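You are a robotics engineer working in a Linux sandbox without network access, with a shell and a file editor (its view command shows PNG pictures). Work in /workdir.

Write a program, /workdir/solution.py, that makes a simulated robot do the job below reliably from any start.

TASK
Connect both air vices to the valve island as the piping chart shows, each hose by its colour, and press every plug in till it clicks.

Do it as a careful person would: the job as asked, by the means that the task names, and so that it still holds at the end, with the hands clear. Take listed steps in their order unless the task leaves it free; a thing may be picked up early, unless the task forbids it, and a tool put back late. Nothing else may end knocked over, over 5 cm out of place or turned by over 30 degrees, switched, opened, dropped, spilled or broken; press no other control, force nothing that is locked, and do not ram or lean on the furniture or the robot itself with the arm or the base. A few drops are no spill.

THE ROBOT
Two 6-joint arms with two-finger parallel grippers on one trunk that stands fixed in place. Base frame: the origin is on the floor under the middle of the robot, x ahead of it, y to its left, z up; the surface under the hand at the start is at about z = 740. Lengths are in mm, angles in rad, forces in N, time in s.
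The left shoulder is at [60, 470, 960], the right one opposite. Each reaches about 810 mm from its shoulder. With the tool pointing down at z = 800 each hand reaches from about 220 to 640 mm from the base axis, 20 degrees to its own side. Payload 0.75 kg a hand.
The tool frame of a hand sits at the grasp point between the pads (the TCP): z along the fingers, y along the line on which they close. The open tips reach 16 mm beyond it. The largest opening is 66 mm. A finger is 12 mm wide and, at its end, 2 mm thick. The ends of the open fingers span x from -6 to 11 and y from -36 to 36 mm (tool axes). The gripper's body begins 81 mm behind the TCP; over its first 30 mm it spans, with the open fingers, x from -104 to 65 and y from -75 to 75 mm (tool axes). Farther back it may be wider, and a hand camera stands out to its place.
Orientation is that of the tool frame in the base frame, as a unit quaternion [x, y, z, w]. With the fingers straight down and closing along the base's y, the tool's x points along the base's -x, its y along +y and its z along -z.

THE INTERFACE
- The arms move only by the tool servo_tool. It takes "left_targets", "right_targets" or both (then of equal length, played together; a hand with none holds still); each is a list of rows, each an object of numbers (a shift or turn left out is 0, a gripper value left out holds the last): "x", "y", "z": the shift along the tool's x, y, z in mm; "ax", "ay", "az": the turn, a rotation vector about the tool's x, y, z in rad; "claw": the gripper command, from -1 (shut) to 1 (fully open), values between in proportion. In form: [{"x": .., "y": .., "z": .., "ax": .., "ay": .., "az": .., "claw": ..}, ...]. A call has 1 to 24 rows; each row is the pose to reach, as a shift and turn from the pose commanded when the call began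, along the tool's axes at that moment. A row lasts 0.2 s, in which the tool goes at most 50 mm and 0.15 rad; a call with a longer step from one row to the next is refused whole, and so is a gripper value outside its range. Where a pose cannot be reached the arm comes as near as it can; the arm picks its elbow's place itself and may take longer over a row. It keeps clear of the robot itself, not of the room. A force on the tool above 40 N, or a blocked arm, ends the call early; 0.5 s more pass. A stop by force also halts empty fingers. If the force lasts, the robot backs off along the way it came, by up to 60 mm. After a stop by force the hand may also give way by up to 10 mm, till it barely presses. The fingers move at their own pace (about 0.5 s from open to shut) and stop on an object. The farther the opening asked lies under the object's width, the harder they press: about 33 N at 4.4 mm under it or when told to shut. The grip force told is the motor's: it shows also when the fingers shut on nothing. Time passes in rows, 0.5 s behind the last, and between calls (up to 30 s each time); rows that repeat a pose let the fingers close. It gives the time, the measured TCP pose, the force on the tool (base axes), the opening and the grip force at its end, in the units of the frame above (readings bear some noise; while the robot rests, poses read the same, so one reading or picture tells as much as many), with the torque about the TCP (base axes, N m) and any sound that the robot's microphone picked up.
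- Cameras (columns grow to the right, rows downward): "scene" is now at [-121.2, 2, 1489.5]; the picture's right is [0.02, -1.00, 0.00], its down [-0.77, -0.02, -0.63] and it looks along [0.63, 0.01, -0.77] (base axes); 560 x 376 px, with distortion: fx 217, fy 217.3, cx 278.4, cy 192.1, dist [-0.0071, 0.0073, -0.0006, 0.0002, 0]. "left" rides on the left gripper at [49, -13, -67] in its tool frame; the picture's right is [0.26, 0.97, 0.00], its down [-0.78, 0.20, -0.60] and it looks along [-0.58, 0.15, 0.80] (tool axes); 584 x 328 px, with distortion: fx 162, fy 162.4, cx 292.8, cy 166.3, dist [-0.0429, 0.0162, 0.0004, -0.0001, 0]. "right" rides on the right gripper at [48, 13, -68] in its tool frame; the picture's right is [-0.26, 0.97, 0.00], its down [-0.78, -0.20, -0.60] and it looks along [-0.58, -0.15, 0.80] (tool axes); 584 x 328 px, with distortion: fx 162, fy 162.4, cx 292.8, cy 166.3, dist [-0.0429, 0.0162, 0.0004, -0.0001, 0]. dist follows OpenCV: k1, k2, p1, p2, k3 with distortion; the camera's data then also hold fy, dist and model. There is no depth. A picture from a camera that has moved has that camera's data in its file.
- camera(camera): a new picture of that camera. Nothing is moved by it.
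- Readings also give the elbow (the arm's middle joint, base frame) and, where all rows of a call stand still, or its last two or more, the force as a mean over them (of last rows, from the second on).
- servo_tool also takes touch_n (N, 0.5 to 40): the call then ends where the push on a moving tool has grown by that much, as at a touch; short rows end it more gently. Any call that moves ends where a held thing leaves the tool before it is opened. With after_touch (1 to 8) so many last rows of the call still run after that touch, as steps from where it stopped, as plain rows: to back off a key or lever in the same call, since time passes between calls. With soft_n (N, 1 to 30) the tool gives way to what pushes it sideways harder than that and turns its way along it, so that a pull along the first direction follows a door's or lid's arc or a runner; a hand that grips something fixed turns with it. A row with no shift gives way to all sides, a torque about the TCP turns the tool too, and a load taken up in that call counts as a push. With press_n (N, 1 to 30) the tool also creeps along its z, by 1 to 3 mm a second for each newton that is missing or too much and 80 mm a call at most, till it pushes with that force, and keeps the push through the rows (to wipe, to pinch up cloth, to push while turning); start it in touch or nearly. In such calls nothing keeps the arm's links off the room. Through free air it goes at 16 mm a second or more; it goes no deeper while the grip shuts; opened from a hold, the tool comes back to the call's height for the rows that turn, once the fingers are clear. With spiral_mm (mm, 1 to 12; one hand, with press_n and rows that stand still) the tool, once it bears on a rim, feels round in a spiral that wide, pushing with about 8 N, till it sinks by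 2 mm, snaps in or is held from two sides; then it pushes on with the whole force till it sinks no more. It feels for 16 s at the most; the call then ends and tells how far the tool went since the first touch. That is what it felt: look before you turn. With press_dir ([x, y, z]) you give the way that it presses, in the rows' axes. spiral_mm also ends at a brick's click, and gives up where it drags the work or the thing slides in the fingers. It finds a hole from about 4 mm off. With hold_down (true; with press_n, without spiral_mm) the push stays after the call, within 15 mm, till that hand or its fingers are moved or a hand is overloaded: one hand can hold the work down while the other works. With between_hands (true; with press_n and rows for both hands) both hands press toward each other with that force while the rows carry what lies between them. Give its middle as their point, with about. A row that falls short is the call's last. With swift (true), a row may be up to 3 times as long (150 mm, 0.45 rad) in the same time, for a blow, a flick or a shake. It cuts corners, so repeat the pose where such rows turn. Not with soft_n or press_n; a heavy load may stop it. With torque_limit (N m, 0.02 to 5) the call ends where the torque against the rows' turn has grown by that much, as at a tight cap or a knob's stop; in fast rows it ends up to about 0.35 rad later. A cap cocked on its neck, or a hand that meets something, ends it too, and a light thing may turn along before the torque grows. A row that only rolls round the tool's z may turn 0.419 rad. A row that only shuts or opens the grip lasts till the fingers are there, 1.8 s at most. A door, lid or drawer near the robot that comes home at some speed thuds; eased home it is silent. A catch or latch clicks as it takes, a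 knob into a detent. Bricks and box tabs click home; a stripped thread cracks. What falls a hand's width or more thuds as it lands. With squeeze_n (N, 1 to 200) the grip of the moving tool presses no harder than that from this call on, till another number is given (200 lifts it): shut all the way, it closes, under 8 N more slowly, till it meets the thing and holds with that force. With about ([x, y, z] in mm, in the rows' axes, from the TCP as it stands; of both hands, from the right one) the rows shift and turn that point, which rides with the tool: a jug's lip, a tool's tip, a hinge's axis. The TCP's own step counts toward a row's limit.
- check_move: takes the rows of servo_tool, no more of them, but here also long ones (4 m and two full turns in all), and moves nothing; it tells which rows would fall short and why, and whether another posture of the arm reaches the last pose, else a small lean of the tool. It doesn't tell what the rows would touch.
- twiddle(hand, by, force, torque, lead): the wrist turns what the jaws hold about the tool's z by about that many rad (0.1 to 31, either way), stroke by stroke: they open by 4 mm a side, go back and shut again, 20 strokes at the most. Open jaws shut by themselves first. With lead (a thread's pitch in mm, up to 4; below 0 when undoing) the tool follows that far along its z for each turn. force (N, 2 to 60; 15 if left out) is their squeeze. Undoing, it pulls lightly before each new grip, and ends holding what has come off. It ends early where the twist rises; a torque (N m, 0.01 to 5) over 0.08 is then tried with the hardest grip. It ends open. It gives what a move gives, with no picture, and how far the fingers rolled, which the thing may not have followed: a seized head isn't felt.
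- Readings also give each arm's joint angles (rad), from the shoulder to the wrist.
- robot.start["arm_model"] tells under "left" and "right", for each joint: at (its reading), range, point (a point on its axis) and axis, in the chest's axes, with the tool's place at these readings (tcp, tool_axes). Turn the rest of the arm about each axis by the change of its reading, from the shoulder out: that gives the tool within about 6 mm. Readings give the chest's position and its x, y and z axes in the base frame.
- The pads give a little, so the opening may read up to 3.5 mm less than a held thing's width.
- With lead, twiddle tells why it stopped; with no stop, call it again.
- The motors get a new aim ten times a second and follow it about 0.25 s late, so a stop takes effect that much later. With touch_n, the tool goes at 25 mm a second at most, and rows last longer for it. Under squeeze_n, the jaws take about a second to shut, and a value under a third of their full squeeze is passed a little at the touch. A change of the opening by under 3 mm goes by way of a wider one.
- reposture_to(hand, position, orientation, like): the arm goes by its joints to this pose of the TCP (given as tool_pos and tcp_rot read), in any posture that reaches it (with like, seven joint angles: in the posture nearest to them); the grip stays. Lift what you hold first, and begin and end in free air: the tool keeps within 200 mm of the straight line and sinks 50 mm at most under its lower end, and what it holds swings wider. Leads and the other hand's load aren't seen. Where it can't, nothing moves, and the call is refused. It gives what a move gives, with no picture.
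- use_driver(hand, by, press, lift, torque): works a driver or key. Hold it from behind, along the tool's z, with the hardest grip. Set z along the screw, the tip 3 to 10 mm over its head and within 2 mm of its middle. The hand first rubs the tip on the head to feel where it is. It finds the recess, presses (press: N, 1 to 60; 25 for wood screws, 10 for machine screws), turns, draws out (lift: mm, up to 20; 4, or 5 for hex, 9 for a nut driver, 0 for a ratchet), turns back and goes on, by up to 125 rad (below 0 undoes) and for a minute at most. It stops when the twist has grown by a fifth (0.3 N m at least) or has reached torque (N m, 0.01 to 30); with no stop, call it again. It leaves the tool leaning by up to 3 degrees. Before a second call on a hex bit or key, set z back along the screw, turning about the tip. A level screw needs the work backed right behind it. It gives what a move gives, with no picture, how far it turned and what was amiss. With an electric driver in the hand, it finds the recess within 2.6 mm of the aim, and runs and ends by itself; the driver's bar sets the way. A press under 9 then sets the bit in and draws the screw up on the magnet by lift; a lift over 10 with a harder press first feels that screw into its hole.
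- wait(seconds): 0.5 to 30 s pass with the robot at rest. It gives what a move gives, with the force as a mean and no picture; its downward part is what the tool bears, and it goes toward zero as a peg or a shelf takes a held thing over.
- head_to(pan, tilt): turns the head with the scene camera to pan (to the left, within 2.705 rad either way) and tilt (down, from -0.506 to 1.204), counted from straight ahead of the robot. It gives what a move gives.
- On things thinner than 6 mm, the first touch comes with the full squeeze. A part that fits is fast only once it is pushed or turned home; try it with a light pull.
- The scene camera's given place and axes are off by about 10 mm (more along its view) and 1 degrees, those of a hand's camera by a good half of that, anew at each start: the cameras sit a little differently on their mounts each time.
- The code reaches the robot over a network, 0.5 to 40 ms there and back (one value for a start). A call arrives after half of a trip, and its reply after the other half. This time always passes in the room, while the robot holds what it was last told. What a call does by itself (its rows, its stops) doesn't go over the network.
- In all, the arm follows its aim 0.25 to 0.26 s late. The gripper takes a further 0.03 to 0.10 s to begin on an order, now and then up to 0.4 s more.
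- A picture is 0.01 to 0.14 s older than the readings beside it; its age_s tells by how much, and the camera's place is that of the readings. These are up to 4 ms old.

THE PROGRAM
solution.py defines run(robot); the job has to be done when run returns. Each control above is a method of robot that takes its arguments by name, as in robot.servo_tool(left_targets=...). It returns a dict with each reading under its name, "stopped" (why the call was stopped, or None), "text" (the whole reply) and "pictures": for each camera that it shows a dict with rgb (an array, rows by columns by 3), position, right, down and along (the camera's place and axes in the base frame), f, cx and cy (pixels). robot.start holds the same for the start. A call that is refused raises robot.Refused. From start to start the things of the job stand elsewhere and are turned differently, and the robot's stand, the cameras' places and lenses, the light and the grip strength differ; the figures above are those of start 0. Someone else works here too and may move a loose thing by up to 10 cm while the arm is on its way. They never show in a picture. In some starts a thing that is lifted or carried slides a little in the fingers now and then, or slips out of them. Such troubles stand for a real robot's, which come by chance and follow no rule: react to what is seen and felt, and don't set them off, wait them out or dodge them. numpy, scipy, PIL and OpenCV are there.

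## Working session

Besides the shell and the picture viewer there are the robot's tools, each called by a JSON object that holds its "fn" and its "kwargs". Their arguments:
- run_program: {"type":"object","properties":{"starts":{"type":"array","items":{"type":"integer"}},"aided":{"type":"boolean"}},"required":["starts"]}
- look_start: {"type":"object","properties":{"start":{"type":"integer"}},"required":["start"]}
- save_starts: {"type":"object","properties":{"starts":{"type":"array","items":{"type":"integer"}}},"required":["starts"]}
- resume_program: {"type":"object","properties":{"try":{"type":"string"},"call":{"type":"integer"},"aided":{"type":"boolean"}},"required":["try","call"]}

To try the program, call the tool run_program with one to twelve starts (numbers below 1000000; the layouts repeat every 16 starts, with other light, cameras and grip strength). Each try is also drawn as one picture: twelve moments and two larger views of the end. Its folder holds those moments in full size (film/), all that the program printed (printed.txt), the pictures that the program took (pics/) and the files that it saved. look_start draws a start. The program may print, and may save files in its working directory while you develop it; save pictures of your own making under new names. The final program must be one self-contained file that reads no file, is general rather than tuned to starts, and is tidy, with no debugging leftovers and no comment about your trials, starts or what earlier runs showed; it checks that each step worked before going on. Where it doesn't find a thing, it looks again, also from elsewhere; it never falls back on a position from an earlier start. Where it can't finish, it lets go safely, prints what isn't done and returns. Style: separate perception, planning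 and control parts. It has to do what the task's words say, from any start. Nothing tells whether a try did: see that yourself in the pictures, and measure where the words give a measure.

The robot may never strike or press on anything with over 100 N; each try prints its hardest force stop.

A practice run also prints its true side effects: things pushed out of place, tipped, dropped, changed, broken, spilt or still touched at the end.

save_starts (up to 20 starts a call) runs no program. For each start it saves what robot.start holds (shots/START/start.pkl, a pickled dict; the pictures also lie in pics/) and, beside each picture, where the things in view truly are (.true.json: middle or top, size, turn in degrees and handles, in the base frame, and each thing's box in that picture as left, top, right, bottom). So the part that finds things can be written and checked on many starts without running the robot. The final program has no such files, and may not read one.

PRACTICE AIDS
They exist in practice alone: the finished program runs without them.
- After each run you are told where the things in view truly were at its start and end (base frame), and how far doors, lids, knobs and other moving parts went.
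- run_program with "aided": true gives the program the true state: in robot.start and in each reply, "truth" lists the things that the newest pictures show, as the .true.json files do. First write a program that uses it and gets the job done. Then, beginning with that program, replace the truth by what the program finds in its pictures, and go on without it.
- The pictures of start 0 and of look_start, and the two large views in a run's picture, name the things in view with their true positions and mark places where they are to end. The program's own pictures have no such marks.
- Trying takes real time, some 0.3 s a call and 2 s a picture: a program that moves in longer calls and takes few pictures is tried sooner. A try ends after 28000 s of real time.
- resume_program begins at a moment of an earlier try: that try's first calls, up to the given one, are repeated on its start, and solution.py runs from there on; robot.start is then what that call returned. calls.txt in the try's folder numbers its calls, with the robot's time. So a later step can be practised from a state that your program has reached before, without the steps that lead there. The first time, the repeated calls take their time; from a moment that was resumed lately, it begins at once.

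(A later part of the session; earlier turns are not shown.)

```bash
cd /workdir && cat src/a_geometry.py src/b_camera.py src/c_ports.py
```

```text
"""Pipe two air vices to a valve island with four push-in hoses.

The file has five parts: geometry, perception, planning, control and the job itself.
Lengths are in mm, angles in rad, forces in N, and places in the robot's base frame.
"""
import itertools
from dataclasses import dataclass, field, replace

import cv2
import numpy as np
from scipy.spatial.transform import Rotation

# ======================================================================================
# Geometry: the robot's build and the make of the parts
# ======================================================================================

SIDE = {'left': 1.0, 'right': -1.0}
UP = np.array([0.0, 0.0, 1.0])
TABLE_Z = 740.0
DECK_EDGE, DECK_Z = 182.0, 835.0

SHOULDER = np.array([60.0, 470.0, 960.0])
UPPER_ARM = np.array([59.55, 0.0, 300.0])
FOREARM = 300.0
HAND = 199.7
JOINT_MIN = np.array([-3.05, -1.81, 0.035, -3.05, -1.83, -3.05])
JOINT_MAX = np.array([3.05, 1.22, 3.106, 3.05, 2.199, 3.05])

# Corners of a finger and of its pad in tool axes, y counted from the pad; then a fingertip's back and front corner.
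FINGER = np.array([[x, y, z] for z, back, front, outer in ((17, -6.5, 7.5, 3), (-45, -9, 17, 36), (-81, -20, 20, 36))
                   for x in (back, front) for y in (-0.5, outer)])
PAD = np.array([[x, y, z] for z, inner in ((17, 0.3), (-30, 2.5)) for x in (-9, 9) for y in (inner, 30)])
TIP_CORNERS = np.array([(-3.5, 0, 17), (7.5, 0, 17)])

# The ports from left to right: name, place along the row, height of the mouth.
PORTS = {'OPEN 1': (285.0, 823.0), 'CLAMP 1': (205.0, 823.0), 'A1': (78.0, 801.0), 'B1': (26.0, 801.0),
         'A2': (-26.0, 801.0), 'B2': (-78.0, 801.0), 'CLAMP 2': (-205.0, 823.0), 'OPEN 2': (-285.0, 823.0)}

# The piping chart: the two ports and the colour of each hose.
PIPING = (('OPEN 1', 'B1', 'yellow'), ('CLAMP 1', 'A1', 'blue'), ('CLAMP 2', 'A2', 'blue'), ('OPEN 2', 'B2', 'yellow'))
PARTNER = {port: other for *pair, _ in PIPING for port, other in (pair, pair[::-1])}

# A plug, measured from its middle toward the stem's tip, and the hose between two plugs.
PLUG_HALF = 23.0
PLUG_BODY = (-13.8, 11.5)
COLLAR_END = -22.4
PLUG_FLAT, PLUG_CORNER, PLUG_RADIUS = 8.0, 9.24, 9.0
STEM_DEPTH = 11.0
HOSE_RADIUS = 3.0
HOSE_LENGTH = 380.0
COLOURS = ('blue', 'yellow')
# What the opening reads with a plug held across its flats and across its corners.
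HELD_WIDTHS = (14.8, 17.1)

rad = np.radians


def unit(v):
    v = np.asarray(v, float)
    return v / np.maximum(np.linalg.norm(v, axis=-1, keepdims=True), 1e-12)


def norm(v):
    return np.linalg.norm(v, axis=-1)


def rot_y(a):
    c, s = np.cos(a), np.sin(a)
    return np.array([[c, 0, s], [0, 1, 0], [-s, 0, c]])


def rot_z(a):
    c, s = np.cos(a), np.sin(a)
    return np.array([[c, -s, 0], [s, c, 0], [0, 0, 1]])


def rot(vector):
    return cv2.Rodrigues(np.asarray(vector, float))[0]


def rotvec(matrix):
    return Rotation.from_matrix(matrix).as_rotvec()


def frame(z, x):
    """The axes whose z is `z` and whose x lies nearest to `x`."""
    z = unit(z)
    x = unit(x - z * np.dot(x, z))
    return np.column_stack([x, np.cross(z, x), z])


def arm_chain(hand, q):
    """TCP, tool axes, and a point on and the direction of each joint's axis."""
    s = SIDE[hand]
    shoulder = SHOULDER * [1, s, 1]
    r1 = rot_z(-s * q[0])
    r2 = r1 @ rot_y(q[1])
    r3 = r2 @ rot_y(q[2])
    r4 = r3 @ rot_z(-s * q[3])
    r5 = r4 @ rot_y(q[4])
    axes = r5 @ rot_z(-s * q[5])
    elbow = shoulder + r2 @ UPPER_ARM
    wrist = elbow + FOREARM * r3[:, 2]
    points = np.array([shoulder, shoulder, elbow, wrist, wrist, wrist])
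    directions = np.array([-s * UP, r1[:, 1], r1[:, 1], -s * r3[:, 2], r4[:, 1], -s * r5[:, 2]])
    return wrist + HAND * axes[:, 2], axes, points, directions


def forward(hand, q):
    return arm_chain(hand, q)[:2]


def jacobian(hand, q):
    tcp, _, points, directions = arm_chain(hand, q)
    return np.vstack([np.cross(directions, tcp - points).T, directions.T])


def inverse(hand, tcp, axes):
    """Joint angles for a tool pose with the wrist bent its usual way, or None."""
    s = SIDE[hand]
    w = tcp - HAND * axes[:, 2] - SHOULDER * [1, s, 1]
    upper, span = norm(UPPER_ARM), norm(w)
    if not 120 < span < upper + FOREARM - 1:
        return None
    crank = np.arctan2(UPPER_ARM[0], UPPER_ARM[2])
    q1 = -s * np.arctan2(w[1], w[0])
    q2 = (np.arctan2(np.hypot(w[0], w[1]), w[2]) - crank
          - np.arccos((upper ** 2 + span ** 2 - FOREARM ** 2) / (2 * upper * span)))
    q3 = np.pi + crank - np.arccos((upper ** 2 + FOREARM ** 2 - span ** 2) / (2 * upper * FOREARM))
    m = (rot_z(-s * q1) @ rot_y(q2 + q3)).T @ axes
    q = np.array([q1, q2, q3, -s * np.arctan2(m[1, 2], m[0, 2]), np.arccos(np.clip(m[2, 2], -1, 1)),
                  -s * np.arctan2(m[2, 1], -m[2, 0])])
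    return q if np.all(q > JOINT_MIN) and np.all(q < JOINT_MAX) else None


def viewing_pose(hand, eye, target, ahead):
    """The tool pose whose camera stands at `eye` and sees `target` clear of the fingers."""
    clear_sight = np.array([-0.2, 0.14 * SIDE[hand], 0.97])
    axes = frame(np.subtract(target, eye), -np.asarray(ahead, float)) @ frame(clear_sight, np.array([1.0, 0, 0])).T
    return eye - axes @ [48, -13 * SIDE[hand], -68], axes


# ======================================================================================
# Perception: cameras and their calibration
# ======================================================================================

@dataclass
class Mount:
    """How a camera truly sits: errors of the joint readings and its pose on the tool."""
    place: np.ndarray
    axes: np.ndarray
    offsets: np.ndarray = field(default_factory=lambda: np.zeros(6))


class View:
    """A picture together with the best known pose of its camera."""

    def __init__(self, name, picture, q=None, opening=None, holding=False):
        self.name, self.q, self.opening, self.holding = name, q, opening, holding
        self.rgb = np.ascontiguousarray(picture['rgb'])
        self.size = np.array(self.rgb.shape[1::-1])
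        self.focal = np.array([picture['f'], picture.get('fy', picture['f'])])
        self.centre = np.array([picture['cx'], picture['cy']])
        self.dist = np.array(picture.get('dist', np.zeros(5)), float)
        self.told_place = np.array(picture['position'], float)
        self.told_axes = frame(picture['along'], np.array(picture['right'], float))
        self.place, self.axes = self.told_place, self.told_axes
        self.tool = None
        self._clear = None
        self._tints = {}

    def told_mount(self):
        if self.q is None:
            return Mount(np.zeros(3), np.eye(3))
        tcp, axes = forward(self.name, self.q)
        return Mount(axes.T @ (self.told_place - tcp), axes.T @ self.told_axes)

    def locate(self, mount):
        """Set the camera's pose from the readings and the calibrated mount."""
        if self.q is None:
            self.tool = self.told_place, self.told_axes
        else:
            self.tool = forward(self.name, self.q + mount.offsets)
        self.place = self.tool[0] + self.tool[1] @ mount.place
        self.axes = self.tool[1] @ mount.axes
        return self

    def depth(self, points):
        return (points - self.place) @ self.axes[:, 2]

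    def project(self, points):
        local = (points - self.place) @ self.axes
        xy = local[..., :2] / np.maximum(local[..., 2:], 1e-3)
        x, y = xy[..., 0], xy[..., 1]
        r2 = np.minimum(x * x + y * y, 9.0)
        k1, k2, p1, p2 = self.dist[:4]
        radial = 1 + k1 * r2 + k2 * r2 * r2
        bent = np.stack([x * radial + 2 * p1 * x * y + p2 * (r2 + 2 * x * x),
                         y * radial + p1 * (r2 + 2 * y * y) + 2 * p2 * x * y], -1)
        return np.clip(bent * self.focal + self.centre, -1e4, 1e4)

    def clear(self):
        """Per pixel, 1 where the hand's own fingers hide nothing; only the near pad can hide a held plug."""
        if self._clear is None:
            self._clear = np.ones(self.rgb.shape[:2], np.float32)
            for side in () if self.q is None else (-SIDE[self.name],) if self.holding else (1, -1):
                corners = (PAD if self.holding else FINGER) + [0, self.opening / 2, 0]
                corners = corners * [1, side, 1] @ self.tool[1].T + self.tool[0]
                blend = np.linspace(0, 1, 12)[:, None, None, None]
                points = (corners[:, None] * blend + corners * (1 - blend)).reshape(-1, 3)
                local = (points - self.place) @ self.axes
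                outline = self.project(points[local[:, 2] > 0.34 * norm(local[:, :2])])
                cv2.fillPoly(self._clear, [cv2.convexHull(np.round(outline).astype(np.int32))], 0)
        return self._clear

    def tint(self, colour):
        """Per pixel, how fully it has a hose's colour: 0 on grey, 1 on the hose."""
        if colour not in self._tints:
            rgb = self.rgb.astype(np.float32) + 2
            cast = np.median((rgb / rgb[..., 1:2])[::4, ::4], axis=(0, 1))
            r, g, b = np.moveaxis(cv2.GaussianBlur(rgb, (0, 0), 0.6) / cast, 2, 0)
            if colour == 'blue':
                teal = cv2.GaussianBlur(g - r - 0.49 * (b - r), (0, 0), 1.0) / np.maximum(b - r, 25)
                tint = (b - r) / (b + r + 25) / 0.5 * np.clip(1 - teal / 0.05, 0, 1)
            else:
                tint = np.minimum((r - b) / 0.66, (g - b) / 0.46) / (r + b + 25)
            self._tints[colour] = np.clip(tint, 0, 1).astype(np.float32)
        return self._tints[colour]

    def cover(self, colour):
        """Per pixel, how likely a hose of the other colour hides this one; nothing hides a held plug."""
        return self.tint(COLOURS[1 - COLOURS.index(colour)]) * (not self.holding)

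    def ridge(self, colour):
        """Per pixel, how much it looks like a thin line of a hose's colour."""
        if (colour, 'ridge') not in self._tints:
            disc = cv2.getStructuringElement(cv2.MORPH_ELLIPSE, (11, 11) if self.name in SIDE else (7, 7))
            ridge = cv2.morphologyEx(self.tint(colour), cv2.MORPH_TOPHAT, disc)
            self._tints[colour, 'ridge'] = np.minimum(cv2.GaussianBlur(ridge, (0, 0), 0.8) / 0.7, 1)
        return self._tints[colour, 'ridge']

    def sample(self, image, points):
        """An image's values at the pixels of these points, and whether they are in clear sight."""
        flat = points.reshape(-1, 3)
        pixels = self.project(flat).astype(np.float32)
        rows = np.pad(pixels, ((0, -len(pixels) % 512), (0, 0))).reshape(-1, 512, 2)
        values = cv2.remap(image, rows, None, cv2.INTER_LINEAR).reshape(-1, *image.shape[2:])[:len(pixels)]
        seen = cv2.remap(self.clear(), rows, None, cv2.INTER_LINEAR).ravel()[:len(pixels)] > 0.99
        seen &= self.depth(flat) > 0.35 * norm(flat - self.place)
        if self.place[0] < DECK_EDGE:
            seen &= (flat[:, 0] - DECK_EDGE) * (self.place[2] - DECK_Z) > (DECK_Z - flat[:, 2]) * (DECK_EDGE - self.place[0])
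        return values.reshape(points.shape[:-1] + image.shape[2:]), seen.reshape(points.shape[:-1])

    def normalised(self, pixels):
        matrix = np.array([[self.focal[0], 0, self.centre[0]], [0, self.focal[1], self.centre[1]], [0, 0, 1]])
        pixels = np.asarray(pixels, float).reshape(-1, 1, 2)
        return cv2.undistortPointsIter(pixels, matrix, self.dist, None, None, (3, 30, 1e-8)).reshape(-1, 2)

    def rays(self, pixels):
        xy = self.normalised(pixels)
        return unit(np.column_stack([xy, np.ones(len(xy))]) @ self.axes.T)

    def at_height(self, pixels, z):
        rays = self.rays(pixels)
        return self.place + rays * (z - self.place[2]) / np.minimum(rays[:, 2:], -1e-3)


def intersect(origins, directions):
    """The point nearest to several lines."""
    across = np.eye(3) - directions[:, :, None] * directions[:, None, :]
    return np.linalg.solve(across.sum(0) + 1e-9 * np.eye(3), np.einsum('nij,nj->i', across, origins))


def may_meet(first, a, second, b):
    """Whether pairs of sight lines come near each other over the bench, given the cameras' errors."""
    u = unit(np.column_stack([a, np.ones(len(a))]) @ first.axes.T)
    v = unit(np.column_stack([b, np.ones(len(b))]) @ second.axes.T)
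    points = first.place + np.geomspace(80, 900, 30)[:, None, None] * u
    offset = points - second.place
    near = norm(np.cross(offset, v)) < 20 + 0.12 * norm(offset)
    return np.any(near & (np.sum(offset * v, -1) > 0) & (points[..., 2] > TABLE_Z - 50), 0)


def feature_tracks(views):
    """Features seen in three views or more, each a list of (view, normalised x, normalised y)."""
    sift = cv2.SIFT_create(contrastThreshold=0.02)
    found = []
    for view in views:
        grey = cv2.cvtColor(view.rgb, cv2.COLOR_RGB2GRAY).astype(np.float32)
        grey = np.clip(grey * 235 / max(np.percentile(grey, 99), 60), 0, 255).astype(np.uint8)
        keys, codes = sift.detectAndCompute(grey, None)
        if len(keys) < 12:
            found.append(None)
            continue
        pixels = np.array([key.pt for key in keys]) - 0.25
        found.append((view.normalised(pixels), np.sqrt(codes / np.maximum(codes.sum(1, keepdims=True), 1e-6))))
    parent = {}

    def root(node):
        while parent.setdefault(node, node) != node:
            node = parent[node]
        return node

    for i, j in itertools.combinations([k for k, f in enumerate(found) if f is not None], 2):
        gap = np.sqrt(np.maximum(2 - 2 * found[i][1] @ found[j][1].T, 0))
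        best = gap.argmin(1)
        nearest = np.partition(gap, 1, axis=1)
        first = np.flatnonzero((nearest[:, 0] < 0.8 * nearest[:, 1]) & (gap.argmin(0)[best] == np.arange(len(gap))))
        a, b = found[i][0][first], found[j][0][best[first]]
        keep = (norm(a - b) > 0.03) & may_meet(views[i], a, views[j], b)
        a, b = a[keep], b[keep]
        if len(a) < 7:
            continue
        _, fits = cv2.findEssentialMat(a, b, np.eye(3), cv2.RANSAC, 0.99, 0.007, 40)
        if fits is None or fits.sum() < max(7, 0.4 * len(a)):
            continue
        for u, v in zip(a[fits.ravel() > 0], b[fits.ravel() > 0]):
            parent[root((i, *u))] = root((j, *v))
    groups = {}
    for node in list(parent):
        groups.setdefault(root(node), []).append(node)
    tracks = []
    for group in groups.values():
        count = np.bincount([node[0] for node in group])
        group = [node for node in group if count[node[0]] == 1]
        if len(group) >= 3:
            tracks.append(group)
    return tracks


class Calibration:
    """Bundle adjustment of each camera's mount and joint offsets, and of the points seen.

    Every view also has a little slack of its own, for what the arm's model leaves out.
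    """
    MOUNT_SPREAD = np.r_[[rad(2.5)] * 6, [5.0] * 3, [rad(0.6)] * 3]
    HEAD_SPREAD = np.r_[[1e-6] * 6, [20.0] * 3, [rad(2.0)] * 3]
    SLACK_SPREAD = np.r_[[0.7] * 3, [rad(0.12)] * 3]

    def __init__(self, views):
        self.views = views
        self.names = sorted({view.name for view in views})
        self.told = {name: next(v for v in views if v.name == name).told_mount() for name in self.names}
        self.spread = np.concatenate([self.MOUNT_SPREAD if name in SIDE else self.HEAD_SPREAD for name in self.names]
                                     + [self.SLACK_SPREAD] * len(views))
        self.state = np.zeros(len(self.spread))
        self.points, self.heights, self.sightings = np.zeros((0, 3)), np.zeros(0), np.zeros((0, 4))
        self.misses = np.zeros(0)
        self._place_views()

    def mount(self, name):
        x = self.state[12 * self.names.index(name):][:12]
        return Mount(self.told[name].place + x[6:9], rot(x[9:12]) @ self.told[name].axes, x[:6].copy())

    def add_landmark(self, track, point, height_known=True):
        """Take in the sightings of a point whose place is roughly known."""
        rows = np.reshape([(k, len(self.points), x, y) for k, x, y in track], (-1, 4))
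        self.sightings = np.vstack([self.sightings, rows])
        self.points = np.vstack([self.points, point])
        self.heights = np.append(self.heights, point[2] if height_known else np.nan)

    def add(self, track):
        """Take in the sightings of a feature, if they meet over the bench."""
        seen = [self.views[int(k)] for k, _, _ in track]
        rays = unit([view.axes @ [x, y, 1] for view, (_, x, y) in zip(seen, track)])
        origins = np.array([view.place for view in seen])
        point = intersect(origins, rays)
        stray = np.median(norm(unit(point - origins) - rays))
        if stray < 0.16 and 700 < point[2] < 1100 and 150 < point[0] < 1100 and abs(point[1]) < 900:
            self.add_landmark(track, point, height_known=False)

    def _place_views(self):
        """Pose all views; return how each one's shift and turn depend on the state."""
        mounts = {name: self.mount(name) for name in self.names}
        effect = np.zeros((len(self.views), 6, len(self.state)))
        for k, view in enumerate(self.views):
            view.locate(mounts[view.name])
            shared, own = 12 * self.names.index(view.name), 12 * len(self.names) + 6 * k
            if view.q is not None:
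                _, _, points, directions = arm_chain(view.name, view.q + mounts[view.name].offsets)
                effect[k, :3, shared:shared + 6] = np.cross(directions, view.place - points).T
                effect[k, 3:, shared:shared + 6] = directions.T
            effect[k, :3, shared + 6:shared + 9] = effect[k, 3:, shared + 9:shared + 12] = view.tool[1]
            effect[k, :, own:own + 6] = np.eye(6)
            view.place = view.place + self.state[own:own + 3]
            view.axes = rot(self.state[own + 3:own + 6]) @ view.axes
        return effect.reshape(-1, len(self.state))

    def _step(self, tolerance):
        effect = self._place_views()
        k, n = self.sightings[:, 0].astype(int), self.sightings[:, 1].astype(int)
        axes = np.array([view.axes for view in self.views])[k]
        arm = self.points[n] - np.array([view.place for view in self.views])[k]
        focal = np.array([view.focal[0] for view in self.views])[k]
        local = np.einsum('nij,ni->nj', axes, arm)
        depth = np.maximum(local[:, 2], 20)
        miss = (local[:, :2] / depth[:, None] - self.sightings[:, 2:]) * focal[:, None]
        self.misses = norm(miss)
        weight = 2 * (local[:, 2] > 30) / (1 + (self.misses / tolerance) ** 2)
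        slope = np.zeros((len(k), 2, 3))
        slope[:, 0, 0] = slope[:, 1, 1] = 1
        slope[:, :, 2] = -local[:, :2] / depth[:, None]
        by_point = (slope * (weight * focal / depth)[:, None, None]) @ axes.transpose(0, 2, 1)
        by_view = np.concatenate([-by_point, np.cross(arm[:, None], -by_point)], 2)
        miss = miss * weight[:, None]

        count, known = len(self.views), np.isfinite(self.heights)
        point_normal = np.tile(np.eye(3) / 300 ** 2, (len(self.points), 1, 1))
        point_pull = np.zeros((len(self.points), 3))
        point_normal[known, 2, 2] += 4
        point_pull[known, 2] = 4 * (self.points[known, 2] - self.heights[known])
        view_normal, view_pull = np.zeros((count, 6, count, 6)), np.zeros((count, 6))
        link = np.zeros((len(self.points), count, 6, 3))
        np.add.at(point_normal, n, by_point.transpose(0, 2, 1) @ by_point)
        np.add.at(point_pull, n, np.einsum('nij,ni->nj', by_point, miss))
        np.add.at(view_normal, (k, slice(None), k), by_view.transpose(0, 2, 1) @ by_view)
        np.add.at(view_pull, k, np.einsum('nij,ni->nj', by_view, miss))
        link[n, k] = by_view.transpose(0, 2, 1) @ by_point
        link = link.reshape(len(self.points), 6 * count, 3)
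        point_inverse = np.linalg.inv(point_normal)
        through = link @ point_inverse
        normal = view_normal.reshape(6 * count, -1) - np.tensordot(through, link, axes=([0, 2], [0, 2]))
        pull = view_pull.ravel() - np.einsum('nij,nj->i', through, point_pull)
        change = -np.linalg.solve(effect.T @ normal @ effect + np.diag(self.spread ** -2),
                                  effect.T @ pull + self.state / self.spread ** 2)
        self.state += change
        self.points -= np.einsum('nij,nj->ni', point_inverse, point_pull + (effect @ change) @ link)

    def solve(self, tolerances):
        for tolerance in tolerances:
            for _ in range(5):
                self._step(tolerance)
        self._place_views()

    def support(self, name):
        """How many sightings of this camera agree with the solution."""
        own = np.array([view.name == name for view in self.views])[self.sightings[:, 0].astype(int)]
        return int(np.sum(own & (self.misses < 1.0)))


# ======================================================================================
# Perception: the row of ports
# ======================================================================================

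@dataclass
class Rig:
    """The vices and the valve island: the middle of their row, its axes, and each port's mouth."""
    middle: np.ndarray
    axes: np.ndarray
    ports: dict


def mouth_pattern(step):
    """A port's mouth from above, a bright ring round a dark bore, and the disc that it covers."""
    half = int(10 / step)
    radius = np.hypot(*np.mgrid[-half:half + 1, -half:half + 1]) * step
    return np.clip((radius - 4) / 1.5 + 0.5, 0, 1).astype(np.float32), (radius < 10).astype(np.float32)


def mouth_scores(image, step):
    """How well a port's mouth fits at each pixel of a plan view, discounting faint patterns."""
    pattern, disc = mouth_pattern(step)
    pattern = (pattern - np.average(pattern, weights=disc)) * disc
    image = np.log(image.astype(np.float32) + 12)
    mean, square = (cv2.filter2D(values, -1, disc / disc.sum()) for values in (image, image * image))
    match = cv2.filter2D(image, -1, pattern / np.sqrt(np.sum(pattern ** 2) * disc.sum()))
    return match / np.sqrt(np.maximum(square - mean * mean, 0) + 0.07 ** 2)


def plan_view(views, xs, ys, z):
    """The grey picture of a level plane, blended from the views that see it best."""
    points = np.stack(np.broadcast_arrays(xs[:, None], ys[None], z), -1).astype(np.float32)
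    total, weights = 0.0, 1e-12
    for view in views:
        values, seen = view.sample(view.rgb.mean(2, dtype=np.float32), points)
        distance = norm(points - view.place)
        weight = seen * np.maximum((view.place[2] - z) / distance, 0) ** 4 * (200 / distance) ** 3
        total, weights = total + weight * values, weights + weight
    return total / weights


def find_row(views):
    """Middle and axes of the row that fits all eight ports best, and the mean score of the fit."""
    step = 1.25
    xs, ys = np.arange(400, 700, step), np.arange(-560, 640, step)
    scores = {z: cv2.dilate(mouth_scores(plan_view(views, xs, ys, z), step), np.ones((3, 3)))
              for z in {z for _, z in PORTS.values()}}
    best = (-1.0, None, None)
    for turn in rad(np.arange(-15, 15.1, 0.25)):
        total = sum(np.roll(scores[z], (round(along * np.sin(turn) / step), round(-along * np.cos(turn) / step)), (0, 1))
                    for along, z in PORTS.values())
        total = cv2.blur(total, (3, 3))
        i, j = np.unravel_index(total.argmax(), total.shape)
        if total[i, j] / len(PORTS) > best[0]:
            best = (total[i, j] / len(PORTS), np.array([xs[i], ys[j], TABLE_Z]), rot_z(turn))
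    return best


def spot_mouth(view, guess, reach):
    """The place of a port's mouth within `reach` of the guess, on its level, as this view sees it."""
    step = 0.5
    span = np.arange(-reach - 10, reach + 10.1, step)
    offsets = np.stack(np.broadcast_arrays(span[:, None], span[None], 0.0), -1)
    values, seen = view.sample(view.rgb.mean(2, dtype=np.float32), guess + offsets)
    usable = cv2.erode(seen.astype(np.uint8), mouth_pattern(step)[1].astype(np.uint8)) > 0
    scores = np.where(usable & (norm(offsets) <= reach), mouth_scores(values, step), -1)
    i, j = np.unravel_index(scores.argmax(), scores.shape)
    around = scores[i - 1:i + 2, j - 1:j + 2]
    if around.size < 9 or around.min() < 0:
        return None, 0.0
    nudge = [(a - c) / min(2 * (a - 2 * b + c), -1e-9) for a, b, c in (around[:, 1], around[1])]
    return guess + offsets[i, j] + step * np.r_[nudge, 0], float(scores[i, j])


def row_offset(views, mouths):
    """How far these open ports lie from where they were, as close views show them; none where they tell nothing."""
    normal, pull = np.diag(np.array([2.0, 2.0, 1.0]) ** -2), np.zeros(3)
    for view, mouth in itertools.product(views, mouths):
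        sight = mouth - view.place
        spot, fit = spot_mouth(view, mouth, 8) if norm(sight) < 170 and unit(sight)[2] < -0.27 else (None, 0.0)
        if fit > 0.65:
            across = (np.eye(3) - np.outer(unit(sight), unit(sight))) / (0.004 * norm(sight)) ** 2
            normal, pull = normal + across, pull + across @ (spot - mouth)
    return np.linalg.solve(normal, pull)


def find_rig(calibration):
    """Find the ports, and sharpen the calibration with them. None if the row isn't seen."""
    views = [view for view in calibration.views if view.name in SIDE]
    score, middle, axes = find_row(views)
    if score < 0.4:
        return None
    first = len(calibration.points)
    for along, z in PORTS.values():
        guess = middle + along * axes[:, 1] + (z - TABLE_Z) * UP
        track = []
        for k, view in enumerate(calibration.views):
            offset = view.place - guess
            if view.name in SIDE and norm(offset) < 330 and offset[2] > 0.45 * norm(offset):
                spot, fit = spot_mouth(view, guess, 7)
                if fit > 0.55:
                    track.append((k, *view.normalised(view.project(spot))[0]))
        calibration.add_landmark(track, guess)
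    calibration.solve((4, 2, 1.2))
    seen = np.bincount(calibration.sightings[calibration.misses < 1.2, 1].astype(int), minlength=first + len(PORTS))
    return fit_row(calibration.points[first:], seen[first:] >= 2)


def fit_row(points, sure):
    """The rig whose ports lie nearest to those of the measured points that are sure."""
    along, z = np.array(list(PORTS.values())).T
    if sure.sum() < 5:
        return None
    direction, middle = np.polyfit(along[sure], points[sure, :2], 1)
    axes = rot_z(np.arctan2(-direction[0], direction[1]))
    places = np.column_stack([middle + along[:, None] * direction, z])
    return Rig(np.r_[middle, TABLE_Z], axes, dict(zip(PORTS, places)))
```

```bash
cd /workdir && cat src/d_hoses.py src/e_clearance.py
```

```text
# ======================================================================================
# Perception: plugs and hoses
# ======================================================================================

STUB = 50.0


@dataclass
class Plug:
    """A plug's middle and the direction of its stem, the port that it sits in, and how doubtful its sighting is."""
    colour: str
    middle: np.ndarray
    axis: np.ndarray
    port: str = None
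    doubt: float = 0.0

    @property
    def seen(self):
        return self.doubt < 1

    @property
    def tip(self):
        return self.middle + PLUG_HALF * self.axis

    @property
    def tail(self):
        return self.middle - PLUG_HALF * self.axis


@dataclass
class Hose:
    """Two plugs and the course of the hose from the first to the second."""
    plugs: tuple
    course: np.ndarray
    fit: float

    @property
    def merit(self):
        return self.fit - sum(plug.doubt for plug in self.plugs)

    def lies_on(self, other):
        """Whether it crosses the other hose and is the upper one there."""
        own, others = (np.vstack([hose.plugs[0].tip, hose.plugs[0].middle, hose.course, hose.plugs[1].middle,
                                  hose.plugs[1].tip]) for hose in (self, other))
        gaps = norm(own[:, None, :2] - others[:, :2])
        i, j = np.unravel_index(gaps.argmin(), gaps.shape)
        return gaps[i, j] < 10 and own[max(i - 3, 0):i + 4, 2].mean() > others[max(j - 3, 0):j + 4, 2].mean() + 1


def sphere_directions(count):
    k = np.arange(count) + 0.5
    z = 1 - 2 * k / count
    turn = k * np.pi * (3 - np.sqrt(5))
    return np.column_stack([np.sqrt(1 - z * z) * np.cos(turn), np.sqrt(1 - z * z) * np.sin(turn), z])


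def mean_over_views(views, images, points, doubt=0.3):
    """The images' mean value at the points; sharper views count for more, and `doubt` as zero."""
    total, weights = 0.0, doubt
    for view, image in zip(views, images):
        values, seen = view.sample(image, points)
        weight = seen * np.clip(view.focal[0] / np.maximum(view.depth(points), 50), 0.4, 1.0)
        total, weights = total + weight * values, weights + weight
    return total / weights


def outside_rod(origin, rays, middle, axis, span, radius):
    """How far each ray passes outside a round rod, in mm; below zero where it hits it."""
    centre = middle + axis * (span[0] + span[1]) / 2 - origin
    slant = rays @ axis
    broadside = np.sqrt(np.maximum(1 - slant ** 2, 1e-4))
    along = np.abs(centre @ axis - (rays @ centre) * slant) / broadside
    across = np.abs(rays @ np.cross(axis, centre)) / broadside
    cap = np.abs(slant) * np.sqrt(np.maximum(radius ** 2 - across ** 2, 0))
    return np.maximum(across - radius, along - broadside * (span[1] - span[0]) / 2 - cap)


class PlugWindow:
    """The pixels of one view round a plug, to be compared with the plug's outline."""

    def __init__(self, view, plug, margin, nudge):
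        self.view = view
        self.grain = view.depth(plug.middle) / view.focal[0]
        self.sideways = frame(plug.middle - view.place, view.axes[:, 0])[:, :2]
        middle = plug.middle + self.sideways @ nudge[:2]
        corners = view.project(middle + (STUB + margin) * sphere_directions(30))
        low = np.clip(corners.min(0), 1, view.size - 1).astype(int)
        high = np.clip(corners.max(0), 1, view.size - 1).astype(int)
        stride = max(int(0.9 / self.grain), 1)
        u, v = np.mgrid[low[0]:high[0]:stride, low[1]:high[1]:stride].reshape(2, -1)
        self.rays, self.tint = np.zeros((0, 3)), np.zeros(0)
        if len(u) == 0:
            return
        rays = view.rays(np.column_stack([u, v]))

        def outside(span, radius):
            return outside_rod(view.place, rays, middle, plug.axis, span, radius)

        body = outside(PLUG_BODY, PLUG_RADIUS)
        metal = np.minimum(outside((PLUG_BODY[1], PLUG_HALF), 3.0), outside((-PLUG_HALF, PLUG_BODY[0]), 4.0))
        beside_stub = outside((-STUB + 6, PLUG_BODY[0]), HOSE_RADIUS + margin) < 0
        in_sight = (view.clear()[v, u] > 0) & (view.cover(plug.colour)[v, u] < 0.4)
        keep = ((body < margin) | beside_stub) & in_sight & ((metal > 0) | (margin > 6))
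        self.rays, self.tint = rays[keep], view.tint(plug.colour)[v[keep], u[keep]]
        if len(self.tint):
            self.tint = np.minimum(self.tint / np.clip(np.percentile(self.tint, 90), 0.55, 1.0), 1)

    def outline(self, middle, axis, nudge, softness):
        """How much of each pixel the plug's body and the hose's end would fill.

        `nudge` is this view's own error: a shift across the sight line and a swelling of the outline.
        """
        origin = self.view.place - self.sideways @ nudge[:2]
        body = outside_rod(origin, self.rays, middle, axis, PLUG_BODY, PLUG_RADIUS)
        hose = outside_rod(origin, self.rays, middle, axis, (-STUB - 10, -PLUG_HALF), HOSE_RADIUS)
        blur = max(0.55 * self.grain, softness)
        return 0.5 - 0.5 * np.tanh((np.minimum(body, hose) - nudge[2]) / (2 * blur))


def fit_plug(views, plug, shift_spread, turn_spread, slack=None):
    """Fit a plug's outline to the views; return it and how well it matches, in all and in the last view.

    The spreads are 3 x 3 matrices whose columns span the error that the guess may have.
    `slack` tells for each view how far its sight line may be off, in mm.
    """
    slack = [0.4 + 0.003 * norm(plug.middle - view.place) for view in views] if slack is None else slack
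    facing = [k for k, view in enumerate(views) if view.depth(plug.middle) > max(40, 0.4 * norm(plug.middle - view.place))]
    slack = np.column_stack([slack, slack, np.full(len(views), 0.6)])
    x = np.zeros(6 + 3 * len(views))

    def pose(y):
        return plug.middle + shift_spread @ y[:3], rot(turn_spread @ y[3:6]) @ plug.axis

    for softness, margin in ((1.0, 9.0), (0.5, 5.0), (0.25, 4.0)):
        current = Plug(plug.colour, *pose(x))
        windows = {k: PlugWindow(views[k], current, margin, slack[k] * x[6 + 3 * k:][:3]) for k in facing}
        windows = {k: w for k, w in windows.items() if len(w.tint) > 12 and w.tint.max() > 0.5}
        for _ in range(5):
            normal, pull, both, either = np.eye(len(x)), x.copy(), np.zeros(len(views)), np.full(len(views), 0.1)
            for k, window in windows.items():
                own = np.r_[0:6, 6 + 3 * k:9 + 3 * k]
                trials = x[own] + np.vstack([np.zeros(9), 0.01 * np.eye(9)])
                fills = np.array([window.outline(*pose(y), slack[k] * y[6:], softness) for y in trials])
                slope, miss = (fills[1:] - fills[0]) / 0.01, fills[0] - window.tint
                normal[np.ix_(own, own)] += 2 * slope @ slope.T
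                pull[own] += 2 * slope @ miss
                both[k] += np.minimum(fills[0], window.tint).sum()
                either[k] += np.maximum(fills[0], window.tint).sum()
            change = np.linalg.solve(normal, pull)
            x = x - change / max(1.0, np.abs(change).max() / 0.6)
    return Plug(plug.colour, *pose(x)), both.sum() / either.sum(), both[-1] / either[-1]


def edge_offset(view, plug, station, outward, spots, heights):
    """How far along a held plug the edge of its colour is seen from where it should be, in mm.

    The edge runs through `spots` across the plug at `heights` toward the camera, and faces `outward` (1 or -1).
    """
    across = frame(plug.axis, view.tool[1][:, 1])[:, 0]
    side = np.cross(across, plug.axis)
    side *= np.sign(side @ (view.place - plug.middle))
    steps = outward * np.arange(-3, 3.01, 0.1)
    rim = plug.middle + station * plug.axis + spots[:, None] * across + heights[:, None] * side
    chroma = np.subtract(view.rgb[..., 2], view.rgb[..., 0], dtype=np.float32) * (1 if plug.colour == 'blue' else -1)
    profiles, _ = view.sample(chroma, rim[:, None] + steps[:, None] * plug.axis)
    inside = np.maximum(profiles[:, :15].mean(1, keepdims=True), 20)
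    fill = np.clip(profiles / inside, 0, 1.2)
    drop = -np.gradient(cv2.GaussianBlur(fill, (0, 1), 3).sum(0))
    around = drop[6:-6].argmax() + np.arange(13)
    return np.average(steps[around], weights=np.maximum(drop[around] - 0.6 * drop[around[6]], 1e-9))


def fit_held_plug(view, held):
    """Measure a plug between the fingers, in tool axes; return it and how well it matches.

    It can slide along itself. It can also roll toward the fingertips, which is nearly along the line of
    sight and shows only in its length: that of its body, and that up to the hose, which blur doesn't alter.
    """
    tcp, axes = view.tool
    plug = Plug(held.colour, tcp + axes @ held.middle, axes @ held.axis)
    plug, match, _ = fit_plug([view], plug, np.outer(plug.axis, (4, 0, 0)), np.zeros((3, 3)), slack=[0.5])
    spots = np.arange(-6.5, 6.6, 0.5)
    if view.opening < np.mean(HELD_WIDTHS):
        heights = PLUG_CORNER - np.abs(spots) * np.tan(rad(30))
    else:
        heights = np.minimum((PLUG_CORNER - np.abs(spots)) * np.tan(rad(60)), PLUG_FLAT)
    for _ in range(4):
        back, front = (edge_offset(view, plug, end, np.sign(end), spots, heights) for end in PLUG_BODY)
        hose = edge_offset(view, plug, COLLAR_END, 1, 0.3 * spots, np.full(len(spots), 3.3))
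        stretch = 0.3 * (front - back) / np.ptp(PLUG_BODY) + 0.7 * (front - hose) / (PLUG_BODY[1] - COLLAR_END)
        middle = plug.middle + (front + back) / 2 * plug.axis
        sight = axes @ ((middle - view.place) @ axes * (1, 0, 1))
        plug = replace(plug, middle=middle - (norm(sight) - PLUG_FLAT) * stretch / (1 + stretch) * unit(sight))
    return replace(held, middle=(plug.middle - tcp) @ axes), match


def laid_down(plug):
    """The plug as it must lie, given that the table bears it."""
    if plug.middle[2] < TABLE_Z + 13 and abs(plug.axis[2]) < 0.2:
        return Plug(plug.colour, np.r_[plug.middle[:2], TABLE_Z + 8], unit(plug.axis * (1, 1, 0)))
    return Plug(plug.colour, plug.middle + max(TABLE_Z + 8 - plug.middle[2], 0) * UP, plug.axis)


def guess_poses(views, colour, near):
    """Rough poses for a plug near this place: a thick body with a thin hose behind it.

    Where another hose passes its stem it may as well point the other way, which gives a second pose.
    """
    middles = near + 4.0 * np.array(list(itertools.product((-1, 0, 1), repeat=3)))
    middles = middles[middles[:, 2] > TABLE_Z + 2]
    axes = sphere_directions(700)
    axes = axes[(axes[:, 2] < 0.4) & (near[2] - 45 * axes[:, 2] > TABLE_Z)]

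    def along(images, stations):
        points = middles[:, None] + np.reshape(stations, (-1, 1, 1, 1)) * axes
        return mean_over_views(views, images, points.astype(np.float32)).mean(0)

    tints = [view.tint(colour) for view in views]
    ridges = [np.maximum(view.ridge(colour), 0.4 * view.cover(colour)) for view in views]
    score = 1.5 * along(ridges, [-29, -36, -43, -50]) + along(tints, [-11, -1, 8]) - 0.7 * along(tints, [17, 24])
    score *= middles[:, 2:] + PLUG_HALF * axes[:, 2] > TABLE_Z - 3
    turned = score * (axes @ axes[score.max(0).argmax()] < 0)
    places = [np.unravel_index(part.argmax(), part.shape) for part in (score, turned) if part.max() >= 0.75 * score.max()]
    return [Plug(colour, middles[i], axes[j]) for i, j in places]


def plug_support(view, thickness, points):
    """Per point, how much this view's blob there is as thick as a plug, and the view's weight."""
    values, seen = view.sample(thickness, points)
    scale = view.focal[0] / np.maximum(view.depth(points), 50)
    radius = values / scale
    return np.clip((radius - 3.2) / 2.5, 0, 1) * (radius < 16), seen * np.clip(scale, 0.4, 1.0)


def find_plugs(views, colour, known, top):
    """The loose plugs of one colour below the height `top`, apart from the known ones; each a list of its possible poses."""
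    grid = np.mgrid[170:680:5, -590:595:5, TABLE_Z + 8:top:5].reshape(3, -1).T.astype(np.float32)
    blobs = [(cv2.resize(view.tint(colour), None, fx=2, fy=2) > 0.5).astype(np.uint8) for view in views]
    thickness = [cv2.dilate(cv2.distanceTransform(blob, cv2.DIST_L2, 5), np.ones((5, 5)))[::2, ::2] / 2 for blob in blobs]
    supports = [plug_support(view, np.ascontiguousarray(t), grid) for view, t in zip(views, thickness)]
    support, weight = (np.array(part, np.float32) for part in zip(*supports))
    alive = (support > 0.3).sum(0) >= 2
    grid, support, weight = grid[alive], support[:, alive], weight[:, alive]

    def explain(plug):
        for k, view in enumerate(views):
            rays = unit(grid - view.place)
            support[k, outside_rod(view.place, rays, plug.middle, plug.axis, PLUG_BODY, PLUG_RADIUS) < 4] *= 0.3
        support[:, norm(grid - plug.middle) < 16] = 0

    for plug in known:
        explain(plug)
    found = []
    for _ in range(12):
        score = (support * weight).sum(0) / (weight.sum(0) + 0.4)
        if len(found) + len(known) >= 6 or len(score) == 0 or score.max() < 0.42:
            break
        peak = grid[score.argmax()]
        near = (norm(grid - peak) < 11) & (score > 0.8 * score.max())
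        fits = [fit_plug(views, guess, 4 * np.eye(3), 0.15 * np.eye(3))[:2]
                for guess in guess_poses(views, colour, grid[near].mean(0).astype(float))]
        poses = [replace(laid_down(plug), doubt=0.5 * max(0.85 - match, 0))
                 for plug, match in sorted(fits, key=lambda fit: -fit[1]) if match > 0.5]
        support[:, norm(grid - peak) < 12] = 0
        if poses and all(norm(poses[0].middle - other.middle) > 13 for other in known + sum(found, [])):
            found.append(poses)
            explain(poses[0])
    return found


def trace_hose(views, start, ends):
    """Follow the hose from a plug; for each possible far plug (None for one out of sight), the best course and its fit."""
    ridges = [np.maximum(view.ridge(start.colour), 0.5 * view.tint(start.colour)) for view in views]
    step = 10.0
    count = int(HOSE_LENGTH / step)
    turns = np.array([[0, 0]] + [[bend * np.cos(a), bend * np.sin(a)] for bend, n in ((0.14, 6), (0.3, 10), (0.5, 12))
                                 for a in np.arange(n) * 2 * np.pi / n])
    points = start.tail + np.r_[np.zeros((1, 3)), 2.5 * np.eye(3), -2.5 * np.eye(3)]
    headings, scores, courses = np.tile(-start.axis, (len(points), 1)), np.zeros(len(points)), points[:, None]
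    results = [(-np.inf, None)] * len(ends)
    for k in range(1, count + 3):
        side = unit(np.cross(headings, [0.48, 0.05, 0.87]))
        ahead = unit(headings[:, None] + turns[:, :1] * side[:, None] + turns[:, 1:] * np.cross(headings, side)[:, None])
        reached = points[:, None] + step * ahead
        probes = np.stack([reached, reached - ahead * step / 2])
        gain = mean_over_views(views, ridges, probes, 0.15).mean(0) - 0.9 * np.sum(turns ** 2, 1)
        total = (scores[:, None] + gain - 0.3 * np.maximum(TABLE_Z - 1 - reached[..., 2], 0)).ravel()
        reached, ahead = reached.reshape(-1, 3), ahead.reshape(-1, 3)
        order = np.argsort(-total)[:3000]
        cells = np.round(np.column_stack([reached[order] / 4, ahead[order] * 2.5]) + 500) @ 1000.0 ** np.arange(-2, 4)
        keep = order[np.sort(np.unique(cells, return_index=True)[1])[:250]]
        points, headings, scores = reached[keep], ahead[keep], total[keep]
        courses = np.concatenate([courses[keep // len(turns)], points[:, None]], 1)
        for n, end in enumerate(ends) if k >= count - 3 else ():
            misses = 0 if end is None else 0.25 * norm(points - end.tail) + 2 * norm(headings - end.axis) ** 2
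            fits = (scores - misses) / k
            if fits.max() > results[n][0]:
                results[n] = (float(fits.max()), courses[fits.argmax()])
    return results


def find_hoses(views, plugs):
    """Pair the plugs of one colour, each given by its possible poses, into at most two hoses."""
    poses = [(k, pose) for k, own in enumerate(plugs) for pose in own]
    best = {}
    for i, start in poses:
        ends = [(j, end) for j, end in poses if j != i and norm(end.tail - start.tail) < HOSE_LENGTH + 15]
        traces = trace_hose(views, start, [end for _, end in ends]) if ends else []
        for (j, end), (fit, course) in zip(ends, traces):
            pair, hose = frozenset((i, j)), Hose((start, end), course, fit)
            if fit > 0.15 and (pair not in best or hose.merit > best[pair].merit):
                best[pair] = hose
    choices = [[pair] for pair in best] + [list(two) for two in itertools.combinations(best, 2) if not two[0] & two[1]]
    return [best[pair] for pair in max(choices, key=lambda pairs: sum(best[p].merit for p in pairs), default=[])]


def half_seen_hoses(views, plugs, hoses):
    """The hoses from those plugs that end none of the given ones; each far plug is only presumed."""
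    ends = {id(plug) for hose in hoses for plug in hose.plugs}
    unpaired = [poses for poses in plugs if not any(id(pose) in ends for pose in poses)]
    seated = [poses for poses in unpaired if poses[0].port]
    found = []
    for poses in seated or unpaired:
        fit, course, start = max((trace_hose(views, pose, [None])[0] + (pose,) for pose in poses), key=lambda trace: trace[0])
        axis = unit(course[-1] - course[-3])
        if fit > 0.3:
            found.append(Hose((start, Plug(start.colour, course[-1] + PLUG_HALF * axis, axis, doubt=1.0)), course, fit))
    return found


@dataclass
class Bench:
    """The rig, and the plugs and hoses as they were last seen."""
    rig: Rig
    plugs: list
    hoses: list

    @property
    def filled(self):
        return {plug.port for plug in self.plugs if plug.port}

    @property
    def unfinished(self):
        return [hose for hose in self.hoses if not all(plug.port for plug in hose.plugs)]

    def is_clear(self):
        """Whether a hose is plainly seen for each connection that is still to be made."""
        plain = [hose for hose in self.unfinished if hose.fit > 0.45 and all(plug.seen for plug in hose.plugs)]
        return len(plain) == sum(not {a, b} <= self.filled for a, b, _ in PIPING)

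    def open_ports(self, colour):
        """The ports of those connections of a colour that are not begun."""
        return [port for *pair, own in PIPING if own == colour and not self.filled & set(pair) for port in pair]


def seated_plug(rig, port):
    colour = next(colour for *pair, colour in PIPING if port in pair)
    return Plug(colour, rig.ports[port] + (PLUG_HALF - STEM_DEPTH) * UP, -UP, port)


def shows_plug(views, rig, port, play):
    """Whether the views show a plug of the right colour in a port, within `play` of being fully home."""
    plug = seated_plug(rig, port)
    if mean_over_views(views, [view.tint(plug.colour) for view in views], plug.middle[None])[0] < 0.3:
        return False
    return fit_plug(views, plug, np.diag([1.0, 1.0, 4.0]), np.zeros((3, 3)))[0].middle[2] < plug.middle[2] + play


def port_under(plug, rig):
    """The port in whose mouth a plug stands, or None."""
    near = (port for port, mouth in rig.ports.items() if norm((plug.tip - mouth)[:2]) < 8 and plug.tip[2] < mouth[2] + 2)
    return next(near, None) if plug.axis[2] < -0.9 else None


def see_bench(views, rig, filled):
    """Find the loose plugs and all hoses, given which ports are filled."""
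    bench = Bench(rig, [], [])
    for colour in COLOURS:
        pairs = [[seated_plug(rig, port) for port in pair if port in filled] for *pair, own in PIPING if own == colour]
        seated = sum(pairs, [])
        loose = find_plugs(views, colour, seated, 880) if len(seated) < 4 else []
        ends, wanted = [pair for pair in pairs if len(pair) == 1] + loose, sum(len(pair) < 2 for pair in pairs)
        hoses = find_hoses(views, ends)
        hoses += half_seen_hoses(views, ends, hoses) if len(hoses) < wanted else []
        hoses = sorted(hoses, key=lambda hose: -hose.merit)[:wanted]
        bench.plugs += seated + [plug for hose in hoses for plug in hose.plugs if plug.port is None]
        bench.hoses += hoses + [hose for pair in pairs if len(pair) == 2 for hose in find_hoses(views, [pair[:1], pair[1:]])]
    return bench


# ======================================================================================
# Planning: what the arms must keep clear of
# ======================================================================================

# Low and high corners of the rig's parts in its own axes: the island and the chart, then a vice.
ISLAND_BLOCKS = [((-48, -124, 0), (80, 124, 9)), ((-40, -105, 0), (70, 105, 42)), ((16, -105, 0), (72, 105, 68)),
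                 ((-15, -137, 0), (60, 137, 45)), ((90, -420, 0), (400, 420, 270))]
VICE_BLOCKS = [((-57, 162, 0), (57, 413, 13)), ((-29, 186, 0), (29, 302, 62)), ((-39, 328, 0), (39, 411, 64))]
RIG_BLOCKS = np.array(ISLAND_BLOCKS + VICE_BLOCKS + [(np.multiply(high, (1, -1, 1)), np.multiply(low, (1, -1, 1)))
                                                     for low, high in VICE_BLOCKS], float)

# Balls that fill a finger (y counted from its pad) and the left gripper's body: x, y, z, radius.
FINGER_BALLS = np.array([(-2, 2, 15, 2), (5.5, 2, 15, 2), (-2, 3.6, 9, 3.6), (5, 3.6, 9, 3.6), (1.5, 5.7, 1, 6.5),
                         (2, 8.4, -9, 8.5), (3, 12.5, -22, 12), (4, 18, -40, 17), (6, 18, -60, 21)])
BODY_BALLS = np.array([(-3, y, -94, 26) for y in (-56, -28, 0, 28, 56)]
                      + [(-86, 0, -118, 28), (-50, 0, -112, 21), (47, -13, -72, 20)]
                      + [(0, 0, z, 36) for z in (-130, -165, -200)], float)


def hand_balls(hand, opening, held=None):
    """Balls that fill the hand, and the plug that it holds, in tool axes."""
    finger = FINGER_BALLS + [0, opening / 2, 0, 0]
    plug = np.zeros((0, 4)) if held is None else plug_balls(held)
    return np.vstack([finger, finger * [1, -1, 1, 1], BODY_BALLS * [1, SIDE[hand], 1, 1], plug])


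def plug_balls(plug):
    return np.array([np.r_[plug.middle + along * plug.axis, radius]
                     for along, radius in ((19, 4), (4, 9), (-7, 9), (-19, 4))])


def hose_balls(course):
    points = np.vstack([course, (course[1:] + course[:-1]) / 2])
    return np.column_stack([points, np.full(len(points), HOSE_RADIUS)])


def gap_between(balls, others):
    """For each set of balls, the narrowest gap to the other balls."""
    if len(others) == 0:
        return np.full(len(balls), np.inf)
    a, b = balls[..., :3], others[:, :3]
    square = np.sum(a * a, -1)[..., None] + np.sum(b * b, -1) - 2 * a @ b.T
    return (np.sqrt(np.maximum(square, 0)) - others[:, 3] - balls[..., 3:]).min((1, 2))


class Obstacles:
    """The firm things (table, deck, rig, seated plugs) and the yielding ones (hoses, loose plugs).

    The plug `wanted` and the hose's end behind it, and the port `aimed_at`, are left out.
    """

    def __init__(self, bench, wanted=None, aimed_at=None, carried=None, firm_only=False):
        self.rig = bench.rig
        firm = [[np.r_[mouth - depth * UP, 11]] for name, mouth in bench.rig.ports.items() if name != aimed_at
                for depth in (9, 20)]
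        yielding = [np.zeros((0, 4))]
        for plug in bench.plugs:
            if plug is not wanted:
                (firm if plug.port else yielding).append(plug_balls(plug))
        for hose in bench.hoses:
            if hose is not carried:
                balls = hose_balls(hose.course)
                own_end = any(plug is wanted for plug in hose.plugs)
                yielding.append(balls[norm(balls[:, :3] - wanted.middle) > 110] if own_end else balls)
        self.firm, self.yielding = np.vstack(firm), np.vstack(yielding[:1] if firm_only else yielding)

    def gaps(self, hand, path, balls):
        """For each posture of a path, the arm's gap to firm things and to yielding ones.

        The fingertips and a held plug may touch the table, so they are not measured against it.
        """
        placed = []
        for q in path:
            tcp, axes, joints, _ = arm_chain(hand, q)
            forearm = joints[3] + np.linspace(0.13, 0.8, 6)[:, None] * (joints[2] - joints[3])
            placed.append(np.column_stack([np.vstack([tcp + balls[:, :3] @ axes.T, forearm]),
                                           np.r_[balls[:, 3], np.full(6, 32.0)]]))
        placed = np.array(placed)
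        centres, radii = placed[..., :3], placed[..., 3]
        local = ((centres - self.rig.middle) @ self.rig.axes)[:, :, None]
        beyond = np.abs(local - RIG_BLOCKS.mean(1)) - np.abs(RIG_BLOCKS[:, 1] - RIG_BLOCKS[:, 0]) / 2
        blocks = (norm(np.maximum(beyond, 0)) + np.minimum(beyond.max(-1), 0)).min(2)
        deck = np.hypot(np.maximum(centres[..., 0] - DECK_EDGE, 0), np.maximum(centres[..., 2] - DECK_Z, 0))
        table = np.where(radii > 10, centres[..., 2] - TABLE_Z, np.inf)
        firm = (np.minimum(np.minimum(blocks, deck), table) - radii).min(1)
        return np.minimum(firm, gap_between(placed, self.firm)), gap_between(placed, self.yielding)
```

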